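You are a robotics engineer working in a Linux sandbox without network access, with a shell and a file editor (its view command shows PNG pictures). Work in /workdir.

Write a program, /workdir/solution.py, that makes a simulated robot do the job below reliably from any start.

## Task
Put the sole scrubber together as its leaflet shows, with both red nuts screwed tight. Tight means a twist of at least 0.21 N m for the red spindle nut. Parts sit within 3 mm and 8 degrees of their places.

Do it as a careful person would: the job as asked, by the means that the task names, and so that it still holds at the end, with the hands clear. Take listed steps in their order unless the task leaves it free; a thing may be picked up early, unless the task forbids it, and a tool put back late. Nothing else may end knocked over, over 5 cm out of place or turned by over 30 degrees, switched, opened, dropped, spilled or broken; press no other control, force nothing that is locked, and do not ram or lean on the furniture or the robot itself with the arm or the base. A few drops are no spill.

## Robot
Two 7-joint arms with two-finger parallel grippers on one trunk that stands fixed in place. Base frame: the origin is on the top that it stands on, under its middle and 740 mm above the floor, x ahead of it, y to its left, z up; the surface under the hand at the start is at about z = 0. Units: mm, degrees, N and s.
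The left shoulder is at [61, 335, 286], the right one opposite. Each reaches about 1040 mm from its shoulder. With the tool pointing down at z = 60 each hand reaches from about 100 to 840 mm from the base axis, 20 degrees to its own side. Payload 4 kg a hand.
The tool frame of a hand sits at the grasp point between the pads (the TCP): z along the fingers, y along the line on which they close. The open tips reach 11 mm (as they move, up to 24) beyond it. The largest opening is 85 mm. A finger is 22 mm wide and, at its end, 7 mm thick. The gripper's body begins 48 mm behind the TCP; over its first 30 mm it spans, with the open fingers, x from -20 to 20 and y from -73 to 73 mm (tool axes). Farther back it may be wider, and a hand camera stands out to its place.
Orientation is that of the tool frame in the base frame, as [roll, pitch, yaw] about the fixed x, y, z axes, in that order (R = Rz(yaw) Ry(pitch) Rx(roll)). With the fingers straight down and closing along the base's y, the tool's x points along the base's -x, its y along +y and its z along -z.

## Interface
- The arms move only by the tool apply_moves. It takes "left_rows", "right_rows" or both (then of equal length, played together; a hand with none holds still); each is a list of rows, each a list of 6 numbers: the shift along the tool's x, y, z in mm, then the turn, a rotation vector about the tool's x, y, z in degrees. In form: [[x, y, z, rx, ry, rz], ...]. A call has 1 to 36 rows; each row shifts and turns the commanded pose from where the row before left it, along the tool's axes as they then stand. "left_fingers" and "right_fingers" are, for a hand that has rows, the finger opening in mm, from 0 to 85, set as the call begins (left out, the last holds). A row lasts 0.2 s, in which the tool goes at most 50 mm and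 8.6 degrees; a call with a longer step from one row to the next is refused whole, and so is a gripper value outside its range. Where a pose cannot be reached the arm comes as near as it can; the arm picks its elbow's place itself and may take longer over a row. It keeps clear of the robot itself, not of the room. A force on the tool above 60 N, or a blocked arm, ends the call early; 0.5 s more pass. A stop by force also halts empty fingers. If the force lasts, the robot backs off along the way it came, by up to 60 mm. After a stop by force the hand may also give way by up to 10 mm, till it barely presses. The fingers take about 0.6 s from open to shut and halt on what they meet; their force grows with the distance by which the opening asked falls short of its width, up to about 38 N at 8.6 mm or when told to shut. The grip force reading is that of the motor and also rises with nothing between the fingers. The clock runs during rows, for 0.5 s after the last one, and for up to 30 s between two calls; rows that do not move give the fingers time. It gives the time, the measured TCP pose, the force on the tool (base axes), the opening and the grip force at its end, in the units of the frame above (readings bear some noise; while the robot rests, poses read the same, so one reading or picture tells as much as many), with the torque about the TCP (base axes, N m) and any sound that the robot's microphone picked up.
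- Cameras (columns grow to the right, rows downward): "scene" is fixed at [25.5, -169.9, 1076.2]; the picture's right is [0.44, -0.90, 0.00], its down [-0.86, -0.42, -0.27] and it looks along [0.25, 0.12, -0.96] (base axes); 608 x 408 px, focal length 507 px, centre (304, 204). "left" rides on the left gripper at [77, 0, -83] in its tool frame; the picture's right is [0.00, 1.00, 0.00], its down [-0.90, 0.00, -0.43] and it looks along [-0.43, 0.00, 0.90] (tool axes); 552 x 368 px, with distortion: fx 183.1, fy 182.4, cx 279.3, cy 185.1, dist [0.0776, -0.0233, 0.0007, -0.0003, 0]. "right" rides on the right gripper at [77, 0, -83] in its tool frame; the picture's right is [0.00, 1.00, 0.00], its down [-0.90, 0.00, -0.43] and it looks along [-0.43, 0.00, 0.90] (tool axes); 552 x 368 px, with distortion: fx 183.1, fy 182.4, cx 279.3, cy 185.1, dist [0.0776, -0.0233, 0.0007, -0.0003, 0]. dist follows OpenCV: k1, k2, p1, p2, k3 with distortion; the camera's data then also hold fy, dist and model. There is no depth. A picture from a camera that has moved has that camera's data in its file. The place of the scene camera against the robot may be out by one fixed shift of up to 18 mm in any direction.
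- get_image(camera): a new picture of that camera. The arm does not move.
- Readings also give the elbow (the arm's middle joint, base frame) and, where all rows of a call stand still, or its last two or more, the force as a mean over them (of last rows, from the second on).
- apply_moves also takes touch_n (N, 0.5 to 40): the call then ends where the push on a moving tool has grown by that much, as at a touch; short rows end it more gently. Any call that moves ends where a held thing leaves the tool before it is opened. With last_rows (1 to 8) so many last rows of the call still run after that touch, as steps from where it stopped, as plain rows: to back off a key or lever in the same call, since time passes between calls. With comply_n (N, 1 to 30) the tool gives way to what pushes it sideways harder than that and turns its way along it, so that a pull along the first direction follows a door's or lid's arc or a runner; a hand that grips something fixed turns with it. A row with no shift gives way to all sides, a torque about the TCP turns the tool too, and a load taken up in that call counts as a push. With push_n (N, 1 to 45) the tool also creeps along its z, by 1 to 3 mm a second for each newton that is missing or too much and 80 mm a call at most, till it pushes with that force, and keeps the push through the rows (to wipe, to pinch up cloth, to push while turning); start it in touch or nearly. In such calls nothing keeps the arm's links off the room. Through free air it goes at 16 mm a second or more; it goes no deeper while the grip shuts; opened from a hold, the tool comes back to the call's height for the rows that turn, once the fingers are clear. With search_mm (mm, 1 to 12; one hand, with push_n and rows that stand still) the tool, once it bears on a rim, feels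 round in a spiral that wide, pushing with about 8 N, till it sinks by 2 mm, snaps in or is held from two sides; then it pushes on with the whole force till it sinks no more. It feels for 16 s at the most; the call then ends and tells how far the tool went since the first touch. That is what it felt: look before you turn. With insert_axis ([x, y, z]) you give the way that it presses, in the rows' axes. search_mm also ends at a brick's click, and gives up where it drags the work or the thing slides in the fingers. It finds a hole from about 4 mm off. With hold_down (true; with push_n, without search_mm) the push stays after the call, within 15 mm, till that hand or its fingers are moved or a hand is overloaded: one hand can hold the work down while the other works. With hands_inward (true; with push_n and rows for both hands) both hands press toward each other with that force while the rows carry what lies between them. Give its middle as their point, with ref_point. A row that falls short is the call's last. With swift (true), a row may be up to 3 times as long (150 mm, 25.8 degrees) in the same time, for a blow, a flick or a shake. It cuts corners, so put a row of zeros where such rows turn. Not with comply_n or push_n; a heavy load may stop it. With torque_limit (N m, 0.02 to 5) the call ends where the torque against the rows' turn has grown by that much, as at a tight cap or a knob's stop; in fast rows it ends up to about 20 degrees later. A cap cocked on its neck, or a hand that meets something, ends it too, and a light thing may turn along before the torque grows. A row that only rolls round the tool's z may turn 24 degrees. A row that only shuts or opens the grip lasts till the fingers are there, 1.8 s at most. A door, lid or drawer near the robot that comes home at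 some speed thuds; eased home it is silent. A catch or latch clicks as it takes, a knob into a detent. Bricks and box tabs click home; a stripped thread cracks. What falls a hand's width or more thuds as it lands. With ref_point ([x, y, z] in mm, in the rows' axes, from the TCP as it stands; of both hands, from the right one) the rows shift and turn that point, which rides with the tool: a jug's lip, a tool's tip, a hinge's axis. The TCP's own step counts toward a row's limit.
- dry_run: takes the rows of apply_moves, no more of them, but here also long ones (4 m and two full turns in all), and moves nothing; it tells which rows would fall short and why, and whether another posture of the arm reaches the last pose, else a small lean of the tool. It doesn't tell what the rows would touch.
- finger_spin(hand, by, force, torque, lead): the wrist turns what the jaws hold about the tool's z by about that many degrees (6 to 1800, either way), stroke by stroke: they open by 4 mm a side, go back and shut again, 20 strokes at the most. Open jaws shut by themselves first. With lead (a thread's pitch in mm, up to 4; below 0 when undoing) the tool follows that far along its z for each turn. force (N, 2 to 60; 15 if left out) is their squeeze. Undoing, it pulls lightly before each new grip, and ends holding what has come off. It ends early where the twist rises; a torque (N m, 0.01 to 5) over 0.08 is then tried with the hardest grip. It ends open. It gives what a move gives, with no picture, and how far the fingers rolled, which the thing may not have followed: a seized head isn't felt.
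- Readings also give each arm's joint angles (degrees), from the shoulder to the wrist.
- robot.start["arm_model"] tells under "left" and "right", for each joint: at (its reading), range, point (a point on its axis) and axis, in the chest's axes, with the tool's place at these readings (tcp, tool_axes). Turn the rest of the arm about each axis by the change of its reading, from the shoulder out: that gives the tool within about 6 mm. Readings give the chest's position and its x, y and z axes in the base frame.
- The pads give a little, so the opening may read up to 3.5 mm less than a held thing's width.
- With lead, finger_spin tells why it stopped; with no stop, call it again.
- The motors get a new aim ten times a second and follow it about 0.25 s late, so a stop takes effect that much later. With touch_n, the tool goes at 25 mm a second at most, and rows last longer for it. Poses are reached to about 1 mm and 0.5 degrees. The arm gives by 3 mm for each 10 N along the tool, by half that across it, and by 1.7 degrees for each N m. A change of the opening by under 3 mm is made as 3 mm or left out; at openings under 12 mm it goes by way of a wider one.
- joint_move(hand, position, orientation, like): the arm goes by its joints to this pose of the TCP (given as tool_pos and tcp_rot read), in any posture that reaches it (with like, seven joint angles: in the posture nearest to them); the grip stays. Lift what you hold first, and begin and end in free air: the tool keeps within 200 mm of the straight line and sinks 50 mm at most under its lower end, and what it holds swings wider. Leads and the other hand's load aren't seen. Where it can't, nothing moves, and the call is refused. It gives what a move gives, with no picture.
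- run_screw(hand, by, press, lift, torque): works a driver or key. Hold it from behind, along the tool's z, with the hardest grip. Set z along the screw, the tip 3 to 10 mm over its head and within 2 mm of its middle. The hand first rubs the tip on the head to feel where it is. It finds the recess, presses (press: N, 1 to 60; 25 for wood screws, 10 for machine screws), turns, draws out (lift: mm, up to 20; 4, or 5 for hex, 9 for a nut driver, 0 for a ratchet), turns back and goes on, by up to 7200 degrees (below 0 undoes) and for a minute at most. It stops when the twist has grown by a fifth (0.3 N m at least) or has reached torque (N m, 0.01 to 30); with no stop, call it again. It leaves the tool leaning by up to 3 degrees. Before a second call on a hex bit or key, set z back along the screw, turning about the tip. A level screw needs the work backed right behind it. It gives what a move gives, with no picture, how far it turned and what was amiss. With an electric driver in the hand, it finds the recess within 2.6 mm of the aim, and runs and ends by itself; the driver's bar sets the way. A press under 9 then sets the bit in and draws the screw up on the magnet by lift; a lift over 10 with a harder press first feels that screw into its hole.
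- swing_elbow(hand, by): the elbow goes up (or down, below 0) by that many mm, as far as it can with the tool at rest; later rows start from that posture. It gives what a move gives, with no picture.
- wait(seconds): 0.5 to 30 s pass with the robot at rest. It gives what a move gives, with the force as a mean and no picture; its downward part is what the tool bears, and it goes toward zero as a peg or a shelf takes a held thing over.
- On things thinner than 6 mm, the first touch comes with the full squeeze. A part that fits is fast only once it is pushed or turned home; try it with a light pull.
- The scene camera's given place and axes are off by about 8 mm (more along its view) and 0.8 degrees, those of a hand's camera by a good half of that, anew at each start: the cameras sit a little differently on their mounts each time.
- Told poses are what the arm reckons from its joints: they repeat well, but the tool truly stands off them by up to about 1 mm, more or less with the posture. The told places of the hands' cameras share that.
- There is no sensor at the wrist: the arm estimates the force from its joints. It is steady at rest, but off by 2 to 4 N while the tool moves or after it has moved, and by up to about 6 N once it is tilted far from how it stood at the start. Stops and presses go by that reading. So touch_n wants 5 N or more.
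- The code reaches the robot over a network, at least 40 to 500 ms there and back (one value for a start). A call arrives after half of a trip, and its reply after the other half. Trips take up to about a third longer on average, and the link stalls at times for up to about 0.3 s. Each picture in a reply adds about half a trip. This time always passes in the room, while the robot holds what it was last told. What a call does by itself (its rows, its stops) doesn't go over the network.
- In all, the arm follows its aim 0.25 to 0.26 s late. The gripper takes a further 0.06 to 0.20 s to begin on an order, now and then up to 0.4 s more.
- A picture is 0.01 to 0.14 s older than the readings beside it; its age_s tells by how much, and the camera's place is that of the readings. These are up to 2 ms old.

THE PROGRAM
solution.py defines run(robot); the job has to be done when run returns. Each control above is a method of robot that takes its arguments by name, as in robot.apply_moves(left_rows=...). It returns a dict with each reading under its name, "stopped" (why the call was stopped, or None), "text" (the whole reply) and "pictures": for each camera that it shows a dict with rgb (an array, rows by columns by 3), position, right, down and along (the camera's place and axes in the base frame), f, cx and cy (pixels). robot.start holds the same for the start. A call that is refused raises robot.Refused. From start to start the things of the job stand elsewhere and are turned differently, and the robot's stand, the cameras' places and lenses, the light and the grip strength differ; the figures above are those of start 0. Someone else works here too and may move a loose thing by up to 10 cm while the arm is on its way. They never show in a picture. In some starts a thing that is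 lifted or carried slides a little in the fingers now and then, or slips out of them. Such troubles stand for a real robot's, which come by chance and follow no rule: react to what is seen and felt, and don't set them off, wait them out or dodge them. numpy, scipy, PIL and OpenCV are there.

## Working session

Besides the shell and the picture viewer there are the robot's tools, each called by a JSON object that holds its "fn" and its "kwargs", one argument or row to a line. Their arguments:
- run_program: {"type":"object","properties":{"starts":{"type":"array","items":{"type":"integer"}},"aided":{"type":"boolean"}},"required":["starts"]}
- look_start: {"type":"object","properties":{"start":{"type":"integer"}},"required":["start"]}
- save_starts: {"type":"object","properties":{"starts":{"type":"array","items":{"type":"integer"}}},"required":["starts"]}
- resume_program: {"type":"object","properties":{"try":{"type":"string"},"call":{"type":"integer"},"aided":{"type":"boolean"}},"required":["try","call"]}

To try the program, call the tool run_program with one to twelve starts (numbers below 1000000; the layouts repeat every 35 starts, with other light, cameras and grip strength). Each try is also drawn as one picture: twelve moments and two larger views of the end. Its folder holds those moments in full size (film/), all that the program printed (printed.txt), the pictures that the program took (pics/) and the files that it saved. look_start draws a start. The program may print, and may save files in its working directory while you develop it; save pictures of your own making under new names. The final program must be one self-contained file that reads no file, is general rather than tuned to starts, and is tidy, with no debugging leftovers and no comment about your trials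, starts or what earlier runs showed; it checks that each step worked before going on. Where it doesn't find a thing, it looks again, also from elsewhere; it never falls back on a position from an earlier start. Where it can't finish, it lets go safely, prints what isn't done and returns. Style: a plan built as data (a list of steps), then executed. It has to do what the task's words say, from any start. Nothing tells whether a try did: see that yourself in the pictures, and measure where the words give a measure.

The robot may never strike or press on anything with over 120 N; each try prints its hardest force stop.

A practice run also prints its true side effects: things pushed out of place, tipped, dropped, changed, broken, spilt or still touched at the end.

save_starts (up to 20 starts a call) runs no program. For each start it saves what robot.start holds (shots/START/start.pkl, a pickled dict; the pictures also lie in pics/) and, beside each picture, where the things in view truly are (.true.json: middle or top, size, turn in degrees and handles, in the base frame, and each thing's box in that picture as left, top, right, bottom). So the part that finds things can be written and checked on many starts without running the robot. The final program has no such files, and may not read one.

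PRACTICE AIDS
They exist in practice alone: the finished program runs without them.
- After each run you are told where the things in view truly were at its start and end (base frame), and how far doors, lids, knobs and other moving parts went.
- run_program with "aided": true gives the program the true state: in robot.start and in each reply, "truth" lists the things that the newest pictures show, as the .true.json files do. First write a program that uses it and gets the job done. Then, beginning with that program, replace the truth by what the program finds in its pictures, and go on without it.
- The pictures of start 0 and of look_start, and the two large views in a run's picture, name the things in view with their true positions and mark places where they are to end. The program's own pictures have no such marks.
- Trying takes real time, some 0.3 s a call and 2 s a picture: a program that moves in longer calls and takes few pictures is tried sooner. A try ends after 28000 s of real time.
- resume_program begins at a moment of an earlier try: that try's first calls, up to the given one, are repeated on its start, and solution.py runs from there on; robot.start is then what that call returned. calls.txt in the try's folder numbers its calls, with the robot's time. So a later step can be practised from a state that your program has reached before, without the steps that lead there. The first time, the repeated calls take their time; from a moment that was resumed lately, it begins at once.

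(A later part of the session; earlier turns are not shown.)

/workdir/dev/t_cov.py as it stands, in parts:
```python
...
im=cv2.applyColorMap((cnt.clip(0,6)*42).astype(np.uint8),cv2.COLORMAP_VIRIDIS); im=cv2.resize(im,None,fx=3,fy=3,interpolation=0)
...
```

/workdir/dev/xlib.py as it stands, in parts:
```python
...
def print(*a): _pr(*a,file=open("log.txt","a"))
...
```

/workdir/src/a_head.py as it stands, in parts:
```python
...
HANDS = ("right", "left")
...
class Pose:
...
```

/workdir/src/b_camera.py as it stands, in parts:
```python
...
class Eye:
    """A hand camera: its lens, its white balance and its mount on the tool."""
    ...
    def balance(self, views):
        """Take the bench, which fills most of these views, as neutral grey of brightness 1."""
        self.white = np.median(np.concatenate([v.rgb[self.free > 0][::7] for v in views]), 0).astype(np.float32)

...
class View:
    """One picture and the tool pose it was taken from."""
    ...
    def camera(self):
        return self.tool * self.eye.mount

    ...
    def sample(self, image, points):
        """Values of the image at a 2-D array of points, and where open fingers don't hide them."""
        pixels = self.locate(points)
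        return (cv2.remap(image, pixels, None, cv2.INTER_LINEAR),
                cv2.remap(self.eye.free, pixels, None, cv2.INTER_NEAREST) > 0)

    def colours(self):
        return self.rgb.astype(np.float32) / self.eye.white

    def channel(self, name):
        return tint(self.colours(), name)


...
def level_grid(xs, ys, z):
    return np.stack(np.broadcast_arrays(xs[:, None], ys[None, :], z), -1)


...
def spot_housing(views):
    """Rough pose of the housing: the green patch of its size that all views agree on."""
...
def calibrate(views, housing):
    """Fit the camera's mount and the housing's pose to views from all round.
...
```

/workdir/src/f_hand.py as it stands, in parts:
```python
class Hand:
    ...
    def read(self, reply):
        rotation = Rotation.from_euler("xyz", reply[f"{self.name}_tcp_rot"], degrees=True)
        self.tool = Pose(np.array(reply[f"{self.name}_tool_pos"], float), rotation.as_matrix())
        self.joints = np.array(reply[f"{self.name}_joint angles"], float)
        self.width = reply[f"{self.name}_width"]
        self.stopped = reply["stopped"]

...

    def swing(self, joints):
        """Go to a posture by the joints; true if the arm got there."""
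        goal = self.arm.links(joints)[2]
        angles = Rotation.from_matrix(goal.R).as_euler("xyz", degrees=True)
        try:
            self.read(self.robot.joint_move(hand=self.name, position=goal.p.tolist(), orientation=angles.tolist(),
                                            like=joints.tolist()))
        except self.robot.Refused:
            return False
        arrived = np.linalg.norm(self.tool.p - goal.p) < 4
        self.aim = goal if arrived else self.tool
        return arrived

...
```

```bash
cd /workdir; for d in runs/012_*; do echo $d $(cat $d/log.txt | cut -c1-150); done
```

```text
runs/012_start0 park True 3.4 housing (array([420., -22., 0.]), np.float64(0.0)) right 6 [428.5 -20.26 0. ] -0.12982481110276298 0.1973210859293263 [ 83.88 -1.89 -91.22] 53.7 left 6 [428.17 -19.94 0. ] -0.06152414925183616 0.22797566748380868 [ 68.89 -1.26 -80.11] 111.4
runs/012_start1 park True 4.1 housing (array([418., -18., 0.]), np.float64(0.0)) right 6 [427.53 -20.14 0. ] 0.18656948182421085 0.24575589946661167 [ 73.71 0.24 -77.03] 68.2 left 6 [428.47 -20.21 0. ] -0.24703311101659478 0.20338518840451877 [ 73.81 0.85 -78.64] 129.8
runs/012_start2 #1 REFUSED joint_move it found no way there; nothing moved park False 0.0 housing (array([372.96, 24.11, 0. ]), np.float64(2.12109637260437)) #18 REFUSED joint_move it found no way there; nothing moved #21 REFUSED joint_move it found no way there; nothing moved #26 REFUSED joint_move it found no way there; nothing moved right 3 [378.29 29.8 0. ] -0.4761030341390714 0.1889329307789628 [ 72.88 3. -83.48] 58.3 left 6 [377.81 29.96 0. ] -0.04993860074315759 0.22599900933513983 [ 74.52 -1.7 -86.76] 118.7
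runs/012_start3 park True 4.0 housing (array([414., -22., 0.]), np.float64(0.0)) right 6 [427.94 -21.88 0. ] -0.3439540760358254 0.2081902796565281 [ 78.19 -2.05 -86.52] 70.2 left 6 [427.68 -20.53 0. ] -0.25841635886292214 0.24040692828045862 [ 82.86 3.1 -86.69] 132.2
runs/012_start4 park True 3.2 housing (array([420., -16., 0.]), np.float64(0.0)) right 6 [428.29 -20.2 0. ] -0.2586184680582888 0.33008046838915167 [ 74.9 -2.77 -74.9 ] 56.6 left 6 [427.77 -19.84 0. ] -0.18882821409357678 0.2126555282607212 [ 83.92 3.56 -92.43] 117.0
runs/012_start5 park True 3.4 housing (array([420., -20., 0.]), np.float64(0.0)) right 6 [428.02 -20.47 0. ] -0.0005812354443007827 0.24343027496372416 [ 74.75 0.78 -81.72] 52.0 left 6 [428.18 -20.19 0. ] 0.12310786558502428 0.2489055971739398 [ 82.4 -1.1 -84.8] 109.1
runs/012_start6 park True 3.8 housing (array([420., -22., 0.]), np.float64(0.0)) right 6 [427.91 -20.34 0. ] 0.13892023420771749 0.25094774583690327 [ 81.23 2.83 -88.47] 55.7 left 6 [427.84 -19.76 0. ] 0.04921714295211868 0.28157459210172103 [ 81.92 -0.07 -86.94] 115.4
runs/012_start7 park True 4.0 housing (array([ 416.16, -118.08, 0. ]), np.float64(1.123302698135376)) right 6 [ 428.01 -120.24 0. ] -0.0746796860990412 0.20496621671117504 [ 75.6 0.85 -85.66] 53.3 left 6 [ 428.55 -120.12 0. ] -0.1109509680317355 0.23761012420822747 [ 78.43 3.08 -85.35] 115.4
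runs/012_start8 park True 5.4 housing (array([ 381.25, -170.02, 0. ]), np.float64(-0.9391937255859374)) right 6 [ 378.79 -170.05 0. ] 0.06246694147211265 0.23976622814029772 [ 75.51 -1.09 -79.36] 72.0 left 6 [ 377.74 -170.25 0. ] -0.09964979005438407 0.21411023162120085 [ 79.88 3.52 -84.7 ] 135.9
runs/012_start9 park True 3.5 housing (array([420., -56., 0.]), np.float64(0.0)) right 6 [428.3 -70.75 0. ] -0.13247218455174511 0.19954698464402043 [ 75.57 -1.93 -80.5 ] 54.6 left 6 [427.96 -70.14 0. ] -0.007833136449701562 0.27018624403701 [ 76.35 -6.02 -78.59] 113.0
```

```bash
cd /workdir; python - <<'E'
s=open('src/f_hand.py').read()
s=s.replace('''    def swing(self, joints):
        """Go to a posture by the joints; true if the arm got there."""''','''    def swing(self, joints, splits=2):
        """Go to a posture by the joints, in halves if need be; true if the arm got there."""''')
s=s.replace('''        except self.robot.Refused:
            return False
''','''        except self.robot.Refused:
            return splits > 0 and self.swing((self.joints + joints) / 2, splits - 1) and self.swing(joints, splits - 1)
''')
open('src/f_hand.py','w').write(s)
E
cat src/a_*.py src/b_*.py src/d_*.py src/f_*.py dev/e9.py dev/rec.py > solution.py
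```

```text
(no output)
```

{"fn": "run_program", "kwargs": {
  "starts": [2,10,11,12,13,14,15,16,17,18,19],
  "aided": true
}}

```text
start 2: the program ran to its end; ended at 137 s after 60 calls; force stops 0; side effects: none; picture: runs/013_start2/film.png
truly, at the start (base frame, mm): black brush ring middle [117.0, 142.0, 9.0], turned 104.0 degrees; blue brush ring middle [326.0, 242.0, 9.0], turned -3.0 degrees; white brush ring middle [434.0, 320.0, 9.0], turned 105.0 degrees; flange middle [216.0, 59.0, 5.0], turned -108.0 degrees; flange middle [92.0, 47.0, 5.0], turned 37.0 degrees; splash guard middle [290.0, 368.0, 31.0], turned -2.0 degrees; black brush ring middle [413.0, -267.0, 9.0], turned 55.0 degrees; blue brush ring middle [356.0, -163.0, 9.0], turned 13.0 degrees; white brush ring middle [222.0, -188.0, 9.0], turned 164.0 degrees; flange middle [435.0, -166.0, 5.0], turned 92.0 degrees; flange middle [256.0, -325.0, 5.0], turned -77.0 degrees; splash guard middle [141.0, -61.0, 31.0], turned 140.0 degrees; flat sole brush middle [247.0, -96.0, 16.0], turned 77.0 degrees; red spindle nut middle [188.0, 144.0, 7.0], turned 41.0 degrees; red spindle nut middle [562.0, -257.0, 7.0], turned -156.0 degrees; scrubber leaflet middle [570.0, 28.0, 133.0], turned -91.0 degrees
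truly, at the end (base frame, mm): black brush ring middle [117.0, 142.0, 9.0], turned 104.0 degrees; blue brush ring middle [326.0, 242.0, 9.0], turned -3.0 degrees; white brush ring middle [434.0, 320.0, 9.0], turned 105.0 degrees; flange middle [216.0, 59.0, 5.0], turned -108.0 degrees; flange middle [92.0, 47.0, 5.0], turned 37.0 degrees; splash guard middle [290.0, 368.0, 31.0], turned -2.0 degrees; black brush ring middle [413.0, -267.0, 9.0], turned 55.0 degrees; blue brush ring middle [356.0, -163.0, 9.0], turned 13.0 degrees; white brush ring middle [222.0, -188.0, 9.0], turned 164.0 degrees; flange middle [435.0, -166.0, 5.0], turned 92.0 degrees; flange middle [256.0, -325.0, 5.0], turned -77.0 degrees; splash guard middle [141.0, -61.0, 31.0], turned 140.0 degrees; flat sole brush middle [247.0, -96.0, 16.0], turned 77.0 degrees; red spindle nut middle [188.0, 144.0, 7.0], turned 41.0 degrees; red spindle nut middle [562.0, -257.0, 7.0], turned -156.0 degrees; scrubber leaflet middle [570.0, 28.0, 133.0], turned -91.0 degrees

start 10: the program ran to its end; ended at 107 s after 58 calls; force stops 0; side effects: none; picture: runs/013_start10/film.png
truly, at the start (base frame, mm): black brush ring middle [159.0, 289.0, 9.0], turned -149.0 degrees; blue brush ring middle [386.0, 194.0, 9.0], turned 97.0 degrees; white brush ring middle [447.0, 297.0, 9.0], turned 62.0 degrees; flange middle [274.0, 13.0, 5.0], turned -59.0 degrees; flange middle [178.0, 70.0, 5.0], turned 61.0 degrees; splash guard middle [625.0, 269.0, 31.0], turned -96.0 degrees; black brush ring middle [623.0, -275.0, 9.0], turned 53.0 degrees; blue brush ring middle [419.0, -247.0, 9.0], turned 130.0 degrees; white brush ring middle [587.0, -431.0, 9.0], turned -124.0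 degrees; flange middle [300.0, -195.0, 5.0], turned -115.0 degrees; flange middle [237.0, -333.0, 5.0], turned 158.0 degrees; splash guard middle [423.0, -369.0, 31.0], turned 7.0 degrees; flat sole brush middle [188.0, -217.0, 16.0], turned 63.0 degrees; red spindle nut middle [300.0, 138.0, 7.0], turned 169.0 degrees; red spindle nut middle [232.0, -72.0, 7.0], turned -117.0 degrees; scrubber leaflet middle [627.0, 3.0, 133.0], turned -93.0 degrees
truly, at the end (base frame, mm): black brush ring middle [159.0, 289.0, 9.0], turned -149.0 degrees; blue brush ring middle [386.0, 194.0, 9.0], turned 97.0 degrees; white brush ring middle [447.0, 297.0, 9.0], turned 62.0 degrees; flange middle [274.0, 13.0, 5.0], turned -59.0 degrees; flange middle [178.0, 70.0, 5.0], turned 61.0 degrees; splash guard middle [625.0, 269.0, 31.0], turned -96.0 degrees; black brush ring middle [623.0, -275.0, 9.0], turned 53.0 degrees; blue brush ring middle [419.0, -247.0, 9.0], turned 130.0 degrees; white brush ring middle [587.0, -431.0, 9.0], turned -124.0 degrees; flange middle [300.0, -195.0, 5.0], turned -115.0 degrees; flange middle [237.0, -333.0, 5.0], turned 158.0 degrees; splash guard middle [423.0, -369.0, 31.0], turned 7.0 degrees; flat sole brush middle [188.0, -217.0, 16.0], turned 63.0 degrees; red spindle nut middle [300.0, 138.0, 7.0], turned 169.0 degrees; red spindle nut middle [232.0, -72.0, 7.0], turned -117.0 degrees; scrubber leaflet middle [627.0, 3.0, 133.0], turned -93.0 degrees

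start 11: the program ran to its end; ended at 108 s after 58 calls; force stops 0; side effects: none; picture: runs/013_start11/film.png
truly, at the start (base frame, mm): black brush ring middle [180.0, 190.0, 9.0], turned -99.0 degrees; blue brush ring middle [572.0, 261.0, 9.0], turned 61.0 degrees; white brush ring middle [301.0, 280.0, 9.0], turned 105.0 degrees; flange middle [219.0, 49.0, 5.0], turned -36.0 degrees; flange middle [291.0, 128.0, 5.0], turned 20.0 degrees; splash guard middle [377.0, 204.0, 31.0], turned 23.0 degrees; black brush ring middle [151.0, -65.0, 9.0], turned -177.0 degrees; blue brush ring middle [439.0, -405.0, 9.0], turned -8.0 degrees; white brush ring middle [217.0, -249.0, 9.0], turned 106.0 degrees; flange middle [475.0, -221.0, 5.0], turned 170.0 degrees; flange middle [410.0, -292.0, 5.0], turned -166.0 degrees; splash guard middle [315.0, -256.0, 31.0], turned -28.0 degrees; flat sole brush middle [297.0, -31.0, 16.0], turned -92.0 degrees; red spindle nut middle [441.0, 364.0, 7.0], turned -65.0 degrees; red spindle nut middle [291.0, -118.0, 7.0], turned 64.0 degrees; worn stud middle [412.0, 420.0, 133.0], turned -90.0 degrees
truly, at the end (base frame, mm): black brush ring middle [180.0, 190.0, 9.0], turned -99.0 degrees; blue brush ring middle [572.0, 261.0, 9.0], turned 61.0 degrees; white brush ring middle [301.0, 280.0, 9.0], turned 105.0 degrees; flange middle [219.0, 49.0, 5.0], turned -36.0 degrees; flange middle [291.0, 128.0, 5.0], turned 20.0 degrees; splash guard middle [377.0, 204.0, 31.0], turned 23.0 degrees; black brush ring middle [151.0, -65.0, 9.0], turned -177.0 degrees; blue brush ring middle [439.0, -405.0, 9.0], turned -8.0 degrees; white brush ring middle [217.0, -249.0, 9.0], turned 106.0 degrees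; flange middle [475.0, -221.0, 5.0], turned 170.0 degrees; flange middle [410.0, -292.0, 5.0], turned -166.0 degrees; splash guard middle [315.0, -256.0, 31.0], turned -28.0 degrees; flat sole brush middle [297.0, -31.0, 16.0], turned -92.0 degrees; red spindle nut middle [441.0, 364.0, 7.0], turned -65.0 degrees; red spindle nut middle [291.0, -118.0, 7.0], turned 64.0 degrees; scrubber leaflet middle [622.0, -138.0, 133.0], turned -89.0 degrees

start 12: the program ran to its end; ended at 110 s after 58 calls; force stops 0; side effects: none; picture: runs/013_start12/film.png
truly, at the start (base frame, mm): black brush ring middle [226.0, 199.0, 9.0], turned -111.0 degrees; blue brush ring middle [440.0, 254.0, 9.0], turned 66.0 degrees; white brush ring middle [550.0, 274.0, 9.0], turned -60.0 degrees; flange middle [198.0, 285.0, 5.0], turned -174.0 degrees; flange middle [296.0, 102.0, 5.0], turned -160.0 degrees; splash guard middle [366.0, 263.0, 31.0], turned -9.0 degrees; black brush ring middle [322.0, -376.0, 9.0], turned 72.0 degrees; blue brush ring middle [512.0, -415.0, 9.0], turned -48.0 degrees; white brush ring middle [156.0, -115.0, 9.0], turned 15.0 degrees; flange middle [285.0, -7.0, 5.0], turned -92.0 degrees; flange middle [155.0, -29.0, 5.0], turned 119.0 degrees; splash guard middle [274.0, -263.0, 31.0], turned -163.0 degrees; flat sole brush middle [406.0, -261.0, 16.0], turned -120.0 degrees; red spindle nut middle [391.0, 164.0, 7.0], turned 140.0 degrees; red spindle nut middle [546.0, -295.0, 7.0], turned -133.0 degrees; worn stud middle [412.0, 420.0, 133.0], turned -90.0 degrees
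truly, at the end (base frame, mm): black brush ring middle [226.0, 199.0, 9.0], turned -111.0 degrees; blue brush ring middle [440.0, 254.0, 9.0], turned 66.0 degrees; white brush ring middle [550.0, 274.0, 9.0], turned -60.0 degrees; flange middle [198.0, 285.0, 5.0], turned -174.0 degrees; flange middle [296.0, 102.0, 5.0], turned -160.0 degrees; splash guard middle [366.0, 263.0, 31.0], turned -9.0 degrees; black brush ring middle [322.0, -376.0, 9.0], turned 72.0 degrees; blue brush ring middle [512.0, -415.0, 9.0], turned -48.0 degrees; white brush ring middle [156.0, -115.0, 9.0], turned 15.0 degrees; flange middle [285.0, -7.0, 5.0], turned -92.0 degrees; flange middle [155.0, -29.0, 5.0], turned 119.0 degrees; splash guard middle [274.0, -263.0, 31.0], turned -163.0 degrees; flat sole brush middle [406.0, -261.0, 16.0], turned -120.0 degrees; red spindle nut middle [391.0, 164.0, 7.0], turned 140.0 degrees; red spindle nut middle [546.0, -295.0, 7.0], turned -133.0 degrees; scrubber leaflet middle [623.0, -25.0, 133.0], turned -91.0 degrees

start 13: the program ran to its end; ended at 114 s after 58 calls; force stops 0; side effects: none; picture: runs/013_start13/film.png
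truly, at the start (base frame, mm): black brush ring middle [350.0, 289.0, 9.0], turned 81.0 degrees; blue brush ring middle [565.0, 309.0, 9.0], turned 158.0 degrees; white brush ring middle [400.0, 395.0, 9.0], turned 102.0 degrees; flange middle [293.0, 363.0, 5.0], turned -27.0 degrees; flange middle [273.0, 266.0, 5.0], turned 90.0 degrees; splash guard middle [449.0, 259.0, 31.0], turned 6.0 degrees; black brush ring middle [452.0, -183.0, 9.0], turned -108.0 degrees; blue brush ring middle [461.0, -336.0, 9.0], turned 68.0 degrees; white brush ring middle [278.0, -236.0, 9.0], turned -40.0 degrees; flange middle [372.0, -205.0, 5.0], turned -166.0 degrees; flange middle [218.0, -123.0, 5.0], turned 168.0 degrees; splash guard middle [235.0, -6.0, 31.0], turned 116.0 degrees; flat sole brush middle [258.0, 145.0, 16.0], turned 68.0 degrees; red spindle nut middle [159.0, 331.0, 7.0], turned 143.0 degrees; red spindle nut middle [195.0, -217.0, 7.0], turned -123.0 degrees; worn stud middle [412.0, 470.0, 133.0], turned -90.0 degrees
truly, at the end (base frame, mm): black brush ring middle [350.0, 289.0, 9.0], turned 81.0 degrees; blue brush ring middle [565.0, 309.0, 9.0], turned 158.0 degrees; white brush ring middle [400.0, 395.0, 9.0], turned 102.0 degrees; flange middle [293.0, 363.0, 5.0], turned -27.0 degrees; flange middle [273.0, 266.0, 5.0], turned 90.0 degrees; splash guard middle [449.0, 259.0, 31.0], turned 6.0 degrees; black brush ring middle [452.0, -183.0, 9.0], turned -108.0 degrees; blue brush ring middle [461.0, -336.0, 9.0], turned 68.0 degrees; white brush ring middle [278.0, -236.0, 9.0], turned -40.0 degrees; flange middle [372.0, -205.0, 5.0], turned -166.0 degrees; splash guard middle [235.0, -6.0, 31.0], turned 116.0 degrees; flat sole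 brush middle [258.0, 145.0, 16.0], turned 68.0 degrees; red spindle nut middle [159.0, 331.0, 7.0], turned 143.0 degrees; red spindle nut middle [195.0, -217.0, 7.0], turned -123.0 degrees; scrubber leaflet middle [626.0, -15.0, 133.0], turned -90.0 degrees

start 14: the program ran to its end; ended at 122 s after 58 calls; force stops 0; side effects: none; picture: runs/013_start14/film.png
truly, at the start (base frame, mm): black brush ring middle [274.0, -55.0, 9.0], turned 91.0 degrees; blue brush ring middle [466.0, 212.0, 9.0], turned -60.0 degrees; white brush ring middle [410.0, 298.0, 9.0], turned 170.0 degrees; flange middle [162.0, 170.0, 5.0], turned -154.0 degrees; flange middle [186.0, 265.0, 5.0], turned 133.0 degrees; splash guard middle [348.0, 174.0, 31.0], turned -153.0 degrees; black brush ring middle [391.0, -401.0, 9.0], turned -125.0 degrees; blue brush ring middle [442.0, -302.0, 9.0], turned -1.0 degrees; white brush ring middle [290.0, -141.0, 9.0], turned -83.0 degrees; flange middle [169.0, -23.0, 5.0], turned -111.0 degrees; flange middle [217.0, -374.0, 5.0], turned -4.0 degrees; splash guard middle [323.0, -233.0, 31.0], turned -171.0 degrees; flat sole brush middle [140.0, -149.0, 16.0], turned -153.0 degrees; red spindle nut middle [263.0, 32.0, 7.0], turned -40.0 degrees; red spindle nut middle [191.0, -240.0, 7.0], turned -54.0 degrees; scrubber leaflet middle [634.0, 1.0, 133.0], turned -90.0 degrees
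truly, at the end (base frame, mm): black brush ring middle [274.0, -55.0, 9.0], turned 91.0 degrees; blue brush ring middle [466.0, 212.0, 9.0], turned -60.0 degrees; white brush ring middle [410.0, 298.0, 9.0], turned 170.0 degrees; flange middle [162.0, 170.0, 5.0], turned -154.0 degrees; flange middle [186.0, 265.0, 5.0], turned 133.0 degrees; splash guard middle [348.0, 174.0, 31.0], turned -153.0 degrees; black brush ring middle [391.0, -401.0, 9.0], turned -125.0 degrees; blue brush ring middle [442.0, -302.0, 9.0], turned -1.0 degrees; white brush ring middle [290.0, -141.0, 9.0], turned -83.0 degrees; flange middle [169.0, -23.0, 5.0], turned -111.0 degrees; flange middle [217.0, -374.0, 5.0], turned -4.0 degrees; splash guard middle [323.0, -233.0, 31.0], turned -171.0 degrees; flat sole brush middle [140.0, -149.0, 16.0], turned -153.0 degrees; red spindle nut middle [263.0, 32.0, 7.0], turned -40.0 degrees; red spindle nut middle [191.0, -240.0, 7.0], turned -54.0 degrees; scrubber leaflet middle [634.0, 1.0, 133.0], turned -90.0 degrees

start 15: the program ran to its end; ended at 109 s after 58 calls; force stops 0; side effects: none; picture: runs/013_start15/film.png
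truly, at the start (base frame, mm): black brush ring middle [207.0, 237.0, 9.0], turned -81.0 degrees; blue brush ring middle [459.0, 210.0, 9.0], turned -150.0 degrees; white brush ring middle [463.0, 371.0, 9.0], turned -141.0 degrees; flange middle [259.0, 13.0, 5.0], turned -16.0 degrees; flange middle [362.0, 177.0, 5.0], turned 26.0 degrees; splash guard middle [190.0, 111.0, 31.0], turned -46.0 degrees; black brush ring middle [478.0, -205.0, 9.0], turned -105.0 degrees; blue brush ring middle [213.0, -336.0, 9.0], turned 40.0 degrees; white brush ring middle [284.0, -217.0, 9.0], turned 39.0 degrees; flange middle [572.0, -325.0, 5.0], turned -27.0 degrees; flange middle [201.0, -236.0, 5.0], turned -123.0 degrees; splash guard middle [393.0, -397.0, 31.0], turned 112.0 degrees; flat sole brush middle [216.0, -98.0, 16.0], turned 124.0 degrees; red spindle nut middle [325.0, -1.0, 7.0], turned -67.0 degrees; red spindle nut middle [398.0, -257.0, 7.0], turned 140.0 degrees; scrubber leaflet middle [632.0, -20.0, 133.0], turned -90.0 degrees
truly, at the end (base frame, mm): black brush ring middle [207.0, 237.0, 9.0], turned -81.0 degrees; blue brush ring middle [459.0, 210.0, 9.0], turned -150.0 degrees; white brush ring middle [463.0, 371.0, 9.0], turned -141.0 degrees; flange middle [259.0, 13.0, 5.0], turned -16.0 degrees; flange middle [362.0, 177.0, 5.0], turned 26.0 degrees; splash guard middle [190.0, 111.0, 31.0], turned -46.0 degrees; black brush ring middle [478.0, -205.0, 9.0], turned -105.0 degrees; blue brush ring middle [213.0, -336.0, 9.0], turned 40.0 degrees; white brush ring middle [284.0, -217.0, 9.0], turned 39.0 degrees; flange middle [572.0, -325.0, 5.0], turned -27.0 degrees; flange middle [201.0, -236.0, 5.0], turned -123.0 degrees; splash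 guard middle [393.0, -397.0, 31.0], turned 112.0 degrees; flat sole brush middle [216.0, -98.0, 16.0], turned 124.0 degrees; red spindle nut middle [325.0, -1.0, 7.0], turned -67.0 degrees; red spindle nut middle [398.0, -257.0, 7.0], turned 140.0 degrees; scrubber leaflet middle [632.0, -20.0, 133.0], turned -90.0 degrees

start 16: the program ran to its end; ended at 125 s after 58 calls; force stops 0; side effects: none; picture: runs/013_start16/film.png
truly, at the start (base frame, mm): black brush ring middle [455.0, 231.0, 9.0], turned -91.0 degrees; blue brush ring middle [280.0, 115.0, 9.0], turned -70.0 degrees; white brush ring middle [426.0, 318.0, 9.0], turned 163.0 degrees; flange middle [125.0, -88.0, 5.0], turned 167.0 degrees; flange middle [159.0, 121.0, 5.0], turned 11.0 degrees; splash guard middle [276.0, 293.0, 31.0], turned -33.0 degrees; black brush ring middle [530.0, -266.0, 9.0], turned -121.0 degrees; blue brush ring middle [470.0, -362.0, 9.0], turned -59.0 degrees; white brush ring middle [222.0, -90.0, 9.0], turned 100.0 degrees; flange middle [259.0, 17.0, 5.0], turned -166.0 degrees; flange middle [389.0, -328.0, 5.0], turned 49.0 degrees; splash guard middle [119.0, -160.0, 31.0], turned -74.0 degrees; flat sole brush middle [353.0, -230.0, 16.0], turned -132.0 degrees; red spindle nut middle [348.0, 287.0, 7.0], turned 128.0 degrees; red spindle nut middle [203.0, -191.0, 7.0], turned -23.0 degrees; scrubber leaflet middle [623.0, 8.0, 133.0], turned -93.0 degrees
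truly, at the end (base frame, mm): black brush ring middle [455.0, 231.0, 9.0], turned -91.0 degrees; blue brush ring middle [280.0, 115.0, 9.0], turned -70.0 degrees; white brush ring middle [426.0, 318.0, 9.0], turned 163.0 degrees; flange middle [125.0, -88.0, 5.0], turned 167.0 degrees; flange middle [159.0, 121.0, 5.0], turned 11.0 degrees; splash guard middle [276.0, 293.0, 31.0], turned -33.0 degrees; black brush ring middle [530.0, -266.0, 9.0], turned -121.0 degrees; blue brush ring middle [470.0, -362.0, 9.0], turned -59.0 degrees; white brush ring middle [222.0, -90.0, 9.0], turned 100.0 degrees; flange middle [259.0, 17.0, 5.0], turned -166.0 degrees; flange middle [389.0, -328.0, 5.0], turned 49.0 degrees; splash guard middle [119.0, -160.0, 31.0], turned -74.0 degrees; flat sole brush middle [353.0, -230.0, 16.0], turned -132.0 degrees; red spindle nut middle [348.0, 287.0, 7.0], turned 128.0 degrees; red spindle nut middle [203.0, -191.0, 7.0], turned -23.0 degrees; scrubber leaflet middle [623.0, 8.0, 133.0], turned -93.0 degrees

start 17: the program ran to its end; ended at 122 s after 58 calls; force stops 0; side effects: none; picture: runs/013_start17/film.png
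truly, at the start (base frame, mm): black brush ring middle [282.0, 141.0, 9.0], turned 102.0 degrees; blue brush ring middle [410.0, 156.0, 9.0], turned 101.0 degrees; white brush ring middle [327.0, 276.0, 9.0], turned -17.0 degrees; flange middle [220.0, 245.0, 5.0], turned 146.0 degrees; flange middle [191.0, 82.0, 5.0], turned -139.0 degrees; splash guard middle [579.0, 198.0, 31.0], turned 43.0 degrees; black brush ring middle [540.0, -362.0, 9.0], turned 109.0 degrees; blue brush ring middle [376.0, -377.0, 9.0], turned 49.0 degrees; white brush ring middle [268.0, -302.0, 9.0], turned -140.0 degrees; flange middle [265.0, -455.0, 5.0], turned 131.0 degrees; flange middle [384.0, -277.0, 5.0], turned -143.0 degrees; splash guard middle [134.0, -237.0, 31.0], turned 119.0 degrees; flat sole brush middle [224.0, -133.0, 16.0], turned -5.0 degrees; red spindle nut middle [160.0, -45.0, 7.0], turned 99.0 degrees; red spindle nut middle [49.0, -218.0, 7.0], turned -162.0 degrees; scrubber leaflet middle [582.0, -70.0, 133.0], turned -90.0 degrees
truly, at the end (base frame, mm): black brush ring middle [282.0, 141.0, 9.0], turned 102.0 degrees; blue brush ring middle [410.0, 156.0, 9.0], turned 101.0 degrees; white brush ring middle [327.0, 276.0, 9.0], turned -17.0 degrees; flange middle [220.0, 245.0, 5.0], turned 146.0 degrees; flange middle [191.0, 82.0, 5.0], turned -139.0 degrees; splash guard middle [579.0, 198.0, 31.0], turned 43.0 degrees; black brush ring middle [540.0, -362.0, 9.0], turned 109.0 degrees; blue brush ring middle [376.0, -377.0, 9.0], turned 49.0 degrees; white brush ring middle [268.0, -302.0, 9.0], turned -140.0 degrees; flange middle [265.0, -455.0, 5.0], turned 131.0 degrees; flange middle [384.0, -277.0, 5.0], turned -143.0 degrees; splash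 guard middle [134.0, -237.0, 31.0], turned 119.0 degrees; flat sole brush middle [224.0, -133.0, 16.0], turned -5.0 degrees; red spindle nut middle [160.0, -45.0, 7.0], turned 99.0 degrees; red spindle nut middle [49.0, -218.0, 7.0], turned -162.0 degrees; scrubber leaflet middle [582.0, -70.0, 133.0], turned -90.0 degrees

start 18: the program ran to its end; ended at 126 s after 58 calls; force stops 0; side effects: none; picture: runs/013_start18/film.png
truly, at the start (base frame, mm): black brush ring middle [274.0, 168.0, 9.0], turned 36.0 degrees; blue brush ring middle [373.0, 263.0, 9.0], turned -64.0 degrees; white brush ring middle [619.0, 219.0, 9.0], turned -47.0 degrees; flange middle [228.0, -37.0, 5.0], turned -25.0 degrees; flange middle [169.0, 165.0, 5.0], turned -112.0 degrees; splash guard middle [144.0, 242.0, 31.0], turned -63.0 degrees; black brush ring middle [415.0, -321.0, 9.0], turned 46.0 degrees; blue brush ring middle [572.0, -430.0, 9.0], turned 21.0 degrees; white brush ring middle [318.0, -269.0, 9.0], turned 124.0 degrees; flange middle [218.0, -257.0, 5.0], turned 64.0 degrees; flange middle [379.0, -462.0, 5.0], turned -96.0 degrees; splash guard middle [195.0, -452.0, 31.0], turned 82.0 degrees; flat sole brush middle [126.0, -220.0, 16.0], turned 174.0 degrees; red spindle nut middle [143.0, 28.0, 7.0], turned -123.0 degrees; red spindle nut middle [214.0, -384.0, 7.0], turned 158.0 degrees; scrubber leaflet middle [582.0, -70.0, 133.0], turned -90.0 degrees
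truly, at the end (base frame, mm): black brush ring middle [274.0, 168.0, 9.0], turned 36.0 degrees; blue brush ring middle [373.0, 263.0, 9.0], turned -64.0 degrees; white brush ring middle [619.0, 219.0, 9.0], turned -47.0 degrees; flange middle [228.0, -37.0, 5.0], turned -25.0 degrees; flange middle [169.0, 165.0, 5.0], turned -112.0 degrees; splash guard middle [144.0, 242.0, 31.0], turned -63.0 degrees; black brush ring middle [415.0, -321.0, 9.0], turned 46.0 degrees; blue brush ring middle [572.0, -430.0, 9.0], turned 21.0 degrees; white brush ring middle [318.0, -269.0, 9.0], turned 124.0 degrees; flange middle [218.0, -257.0, 5.0], turned 64.0 degrees; flange middle [379.0, -462.0, 5.0], turned -96.0 degrees; splash guard middle [195.0, -452.0, 31.0], turned 82.0 degrees; flat sole brush middle [126.0, -220.0, 16.0], turned 174.0 degrees; red spindle nut middle [143.0, 28.0, 7.0], turned -123.0 degrees; red spindle nut middle [214.0, -384.0, 7.0], turned 158.0 degrees; scrubber leaflet middle [582.0, -70.0, 133.0], turned -90.0 degrees

start 19: the program ran to its end; ended at 116 s after 58 calls; force stops 0; side effects: none; picture: runs/013_start19/film.png
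truly, at the start (base frame, mm): black brush ring middle [261.0, 130.0, 9.0], turned 8.0 degrees; blue brush ring middle [471.0, 85.0, 9.0], turned 174.0 degrees; white brush ring middle [489.0, 177.0, 9.0], turned 51.0 degrees; flange middle [126.0, -54.0, 5.0], turned -6.0 degrees; flange middle [259.0, 29.0, 5.0], turned -159.0 degrees; splash guard middle [288.0, -169.0, 31.0], turned -23.0 degrees; black brush ring middle [534.0, -475.0, 9.0], turned -26.0 degrees; blue brush ring middle [437.0, -454.0, 9.0], turned -20.0 degrees; white brush ring middle [123.0, -194.0, 9.0], turned -44.0 degrees; flange middle [388.0, -337.0, 5.0], turned -75.0 degrees; flange middle [321.0, -432.0, 5.0], turned -88.0 degrees; splash guard middle [132.0, -414.0, 31.0], turned -96.0 degrees; flat sole brush middle [103.0, 131.0, 16.0], turned -13.0 degrees; red spindle nut middle [306.0, -78.0, 7.0], turned 118.0 degrees; red spindle nut middle [474.0, -372.0, 7.0], turned 131.0 degrees; scrubber leaflet middle [619.0, -150.0, 133.0], turned -90.0 degrees
truly, at the end (base frame, mm): black brush ring middle [261.0, 130.0, 9.0], turned 8.0 degrees; blue brush ring middle [471.0, 85.0, 9.0], turned 174.0 degrees; white brush ring middle [489.0, 177.0, 9.0], turned 51.0 degrees; flange middle [126.0, -54.0, 5.0], turned -6.0 degrees; flange middle [259.0, 29.0, 5.0], turned -159.0 degrees; splash guard middle [288.0, -169.0, 31.0], turned -23.0 degrees; black brush ring middle [534.0, -475.0, 9.0], turned -26.0 degrees; blue brush ring middle [437.0, -454.0, 9.0], turned -20.0 degrees; white brush ring middle [123.0, -194.0, 9.0], turned -44.0 degrees; flange middle [388.0, -337.0, 5.0], turned -75.0 degrees; flange middle [321.0, -432.0, 5.0], turned -88.0 degrees; splash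 guard middle [132.0, -414.0, 31.0], turned -96.0 degrees; flat sole brush middle [103.0, 131.0, 16.0], turned -13.0 degrees; red spindle nut middle [306.0, -78.0, 7.0], turned 118.0 degrees; red spindle nut middle [474.0, -372.0, 7.0], turned 131.0 degrees; scrubber leaflet middle [619.0, -150.0, 133.0], turned -90.0 degrees
```

```bash
cd /workdir; for d in runs/013_*; do echo $d $(cat $d/log.txt | sed -e 's/\([0-9]\.[0-9][0-9]\)[0-9]*/\1/g' | cut -c1-150); done
```

```text
runs/013_start10 park True 3.2 housing (array([418., -20., 0.]), np.float64(0.0)) right 6 [427.85 -20.29 0. ] 0.15 0.39 [ 80.61 -2.34 -91.15] 53.0 left 6 [427.99 -20.2 0. ] -0.10 0.20 [ 74.67 2.29 -85.5 ] 107.1
runs/013_start11 park True 4.1 housing (array([424., -20., 0.]), np.float64(0.0)) right 6 [427.99 -20.02 0. ] 0.06 0.21 [ 80.76 3.08 -82.45] 51.7 left 6 [428.57 -19.25 0. ] 0.03 0.28 [ 77.18 1.88 -78.91] 108.2
runs/013_start12 park True 4.1 housing (array([420., -18., 0.]), np.float64(0.0)) right 6 [428.47 -20.08 0. ] -0.03 0.25 [ 81.55 -7.56 -79.42] 52.2 left 6 [428.7 -19.17 0. ] 0.13 0.21 [ 84.63 0.48 -92.22] 109.8
runs/013_start13 park True 6.4 housing (array([418., 22., 0.]), np.float64(0.0)) right 6 [428.12 30.03 0. ] 0.07 0.22 [ 84.51 -0.84 -91.12] 56.5 left 6 [427.99 28.63 0. ] -0.22 0.19 [ 75.17 1.07 -92.4 ] 113.5
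runs/013_start14 park True 6.0 housing (array([420., -24., 0.]), np.float64(0.0)) right 6 [428.36 -19.92 0. ] 0.09 0.21 [ 79.66 -2.47 -91.65] 60.4 left 6 [427.72 -20.01 0. ] -0.12 0.21 [ 78.78 0.62 -90.29] 121.4
runs/013_start15 park True 4.2 housing (array([418., -26., 0.]), np.float64(0.0)) right 6 [427.81 -19.69 0. ] 0.07 0.25 [ 69.37 2.45 -84.22] 53.0 left 6 [427.91 -20.38 0. ] -0.10 0.24 [ 79.09 -4.04 -83.46] 109.0
runs/013_start16 park True 4.3 housing (array([422., 28., 0.]), np.float64(0.0)) right 6 [428.37 29.76 0. ] -0.02 0.24 [ 74.51 1.12 -75.92] 67.2 left 6 [427.83 30.29 0. ] -0.09 0.28 [ 77.2 1.66 -77.15] 124.7
runs/013_start17 park True 5.7 housing (array([378., -38., 0.]), np.float64(0.0)) right 6 [378.58 -69.86 0. ] 0.06 0.19 [ 84.13 2.67 -91.19] 67.0 left 6 [377.97 -70.47 0. ] -0.17 0.27 [ 76.39 -2.01 -79.79] 122.1
runs/013_start18 park True 5.2 housing (array([375. , -68.48, 0. ]), np.float64(1.81)) right 6 [378.43 -71.22 0. ] -0.11 0.24 [ 74.42 1.52 -79.17] 67.9 left 6 [377.7 -71.11 0. ] -0.10 0.24 [ 75.24 3.47 -82.99] 125.6
runs/013_start19 park True 6.0 housing (array([420.22, -96.85, 0. ]), np.float64(1.16)) right 6 [ 427.7 -120.42 0. ] -0.06 0.20 [ 82.08 2.44 -88.71] 57.1 left 6 [ 429.42 -120.45 0. ] -0.07 0.29 [ 73.32 1.24 -82.22] 115.4
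runs/013_start2 #1 REFUSED joint_move it found no way there; nothing moved park True 5.0 housing (array([375.22, 20.88, 0. ]), np.float64(5.90)) right 6 [377.96 29.57 0. ] 0.11 0.23 [ 73.06 2.34 -83.54] 72.0 left 6 [378.06 29.84 0. ] -0.11 0.24 [ 74.49 -1.14 -86.67] 136.1
```

```bash
cd /workdir; cat > dev/ds.py <<'E'
import pickle,glob,time,sys,os
for f in sorted(glob.glob('/workdir/src/[a-h]_*.py')): exec(compile(open(f).read(),f,'exec'))
np.set_printoptions(precision=2,suppress=True,linewidth=200)
def dbg(*a): print(*a)
def toolpose(r,h): return Pose(np.array(r[h+'_tool_pos'],float),Rotation.from_euler('xyz',r[h+'_tcp_rot'],degrees=True).as_matrix())
def records(d):
    f=open(d+'/rec.pkl','rb')
    while True:
        try: n,kw,r=pickle.load(f)
        except EOFError: return
        if isinstance(r,dict):
            for P in r['pictures'].values(): P['rgb']=cv2.imdecode(P['rgb'],1)
        yield n,kw,r
def load(s,cal=True):
    d=sorted(glob.glob(f'/workdir/runs/01[23]_start{s}'))[-1]; views=[]; T={}
    for n,kw,r in records(d):
        if n=='start': st=r; eyes={h:Eye(r['pictures'][h],toolpose(r,h)) for h in HANDS}
        if not isinstance(r,dict): continue
        if 'left_tool_pos' in r: last=r
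        if n=='get_image':
            h=kw['camera']; v=View(eyes[h],r['pictures'][h]['rgb'],toolpose(last,h)); v.hand=h; v.tag='sur' if sum(x.hand==h for x in views)<8 else 'cal'; views.append(v)
        for t in r.get('truth',[]): T[(t['name'],tuple(t['centre']))]=t
    for h in eyes: eyes[h].balance([v for v in views if v.hand==h and v.tag=='sur'])
    H=None
    if cal:
        fn=f'/workdir/dev/cal{s}.pkl'
        if not os.path.exists(fn):
            H0=spot_housing(views[:8]); out={}
            for h in HANDS:
                H,e=calibrate([v for v in views if v.hand==h and v.tag=='cal'],H0); out[h]=(H.p,H.R,eyes[h].mount.p,eyes[h].mount.R)
            pickle.dump(out,open(fn,'wb'))
        out=pickle.load(open(fn,'rb'))
        for h in HANDS: eyes[h].mount=Pose(*out[h][2:]); H=Pose(*out[h][:2])
    return st,eyes,views,list(T.values()),H
E
cat > dev/t_comp.py <<'E'
exec(open('dev/ds.py').read())
import warnings; warnings.simplefilter('ignore')
ims=[]
for s in map(int,sys.argv[1:]):
    st,eyes,views,T,H=load(s); xs,ys=np.arange(780,-40,-2.),np.arange(620,-620,-2.); G=level_grid(xs,ys,8.); L=[]
    for v in views:
        c,seen=v.sample(v.colours(),G); c[~seen]=np.nan; L.append(c)
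    ims.append((np.nan_to_num(np.nanmedian(L,0))*140).clip(0,255).astype(np.uint8)[...,::-1])
cv2.imwrite('viz/m1.png',np.vstack([np.hstack(ims[i:i+2]) for i in range(0,len(ims),2)]))
E
python dev/t_comp.py 0 8 10 13
```

```text
(no output)
```

View /workdir/viz/m1.png

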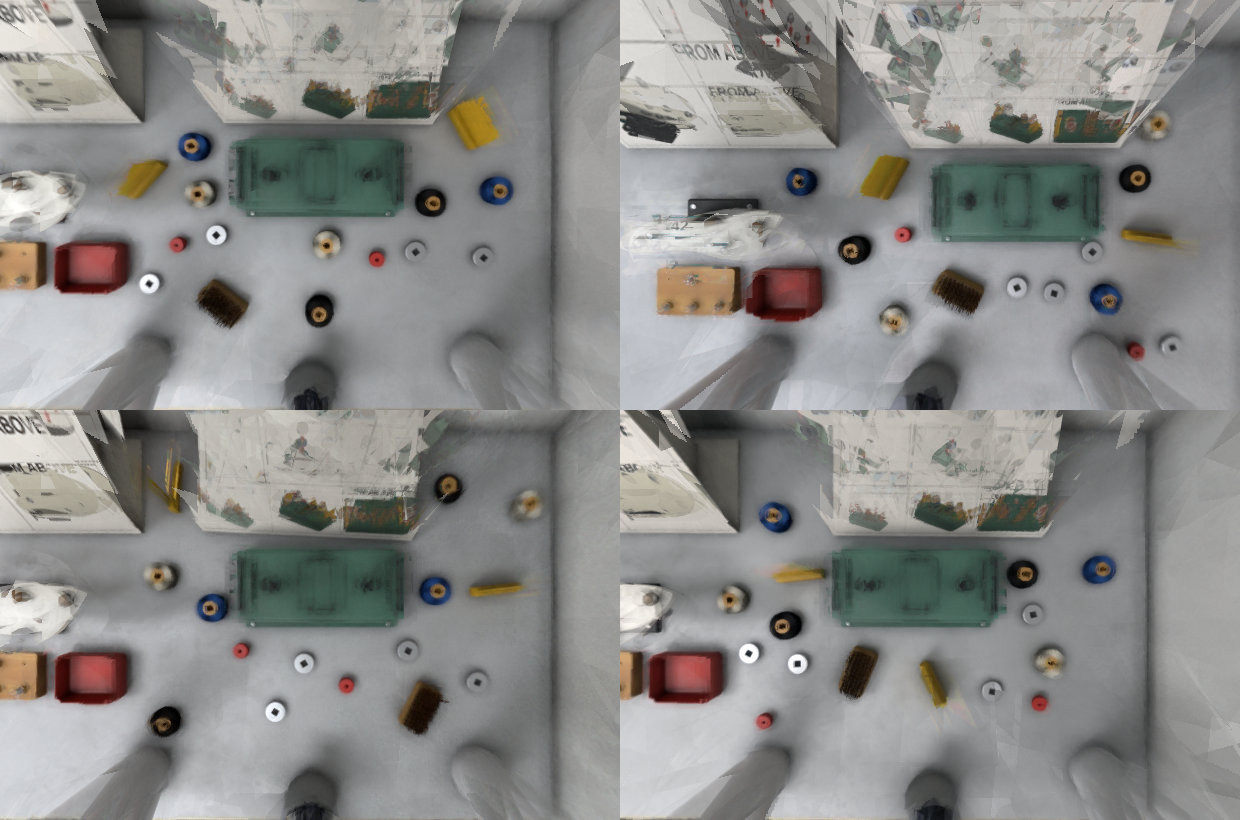

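```bash
cd /workdir; cat > dev/t_sweep.py <<'E'
exec(open('dev/ds.py').read())
def sweep(views,xs,ys,zs):
    shades=[cv2.GaussianBlur(np.log(v.channel('light')+.15),(0,0),.7) for v in views]; S=[];En=[]
    for z in zs:
        G=level_grid(xs,ys,z).astype(np.float32); tot=0;en=0;cnt=0
        for v,sh in zip(views,shades):
            if v.camera.p[2]<z+70: continue
            f,seen=v.sample(sh,G); seen=seen.astype(np.float32)
            w=cv2.GaussianBlur(seen,(0,0),1.5); f=f-cv2.GaussianBlur(f,(0,0),1.5); ok=(w>.999).astype(np.float32)
            f=ok*f/np.sqrt(cv2.GaussianBlur(f*f,(0,0),1.8)+.03**2)
            tot=tot+f; en=en+f*f; cnt=cnt+ok
        S.append(cv2.GaussianBlur(tot*tot-en,(0,0),1.8)/np.maximum(cnt*(cnt-1),12))
    return np.array(S)
ims=[]
for s in map(int,sys.argv[1:]):
    st,eyes,views,T,H=load(s); xs,ys=np.arange(780,-40,-4.),np.arange(620,-620,-4.); zs=np.arange(0,280,6.); t=time.time()
    S=sweep(views,xs,ys,zs); print(time.time()-t); np.save(f'dev/S{s}.npy',S.astype(np.float16))
    z=zs[S.argmax(0)]; c=S.max(0); im=cv2.applyColorMap((z*255/280).astype(np.uint8),cv2.COLORMAP_TURBO); im[c<.15]=0
    ims.append(cv2.resize(np.hstack([im,cv2.cvtColor((c.clip(0,.6)*425).astype(np.uint8),8)]),None,fx=2,fy=2,interpolation=0))
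cv2.imwrite('viz/m1.png',np.vstack(ims))
E
python dev/t_sweep.py 0 8 10
```

```text
4.944815397262573
4.075486898422241
4.342819690704346
```

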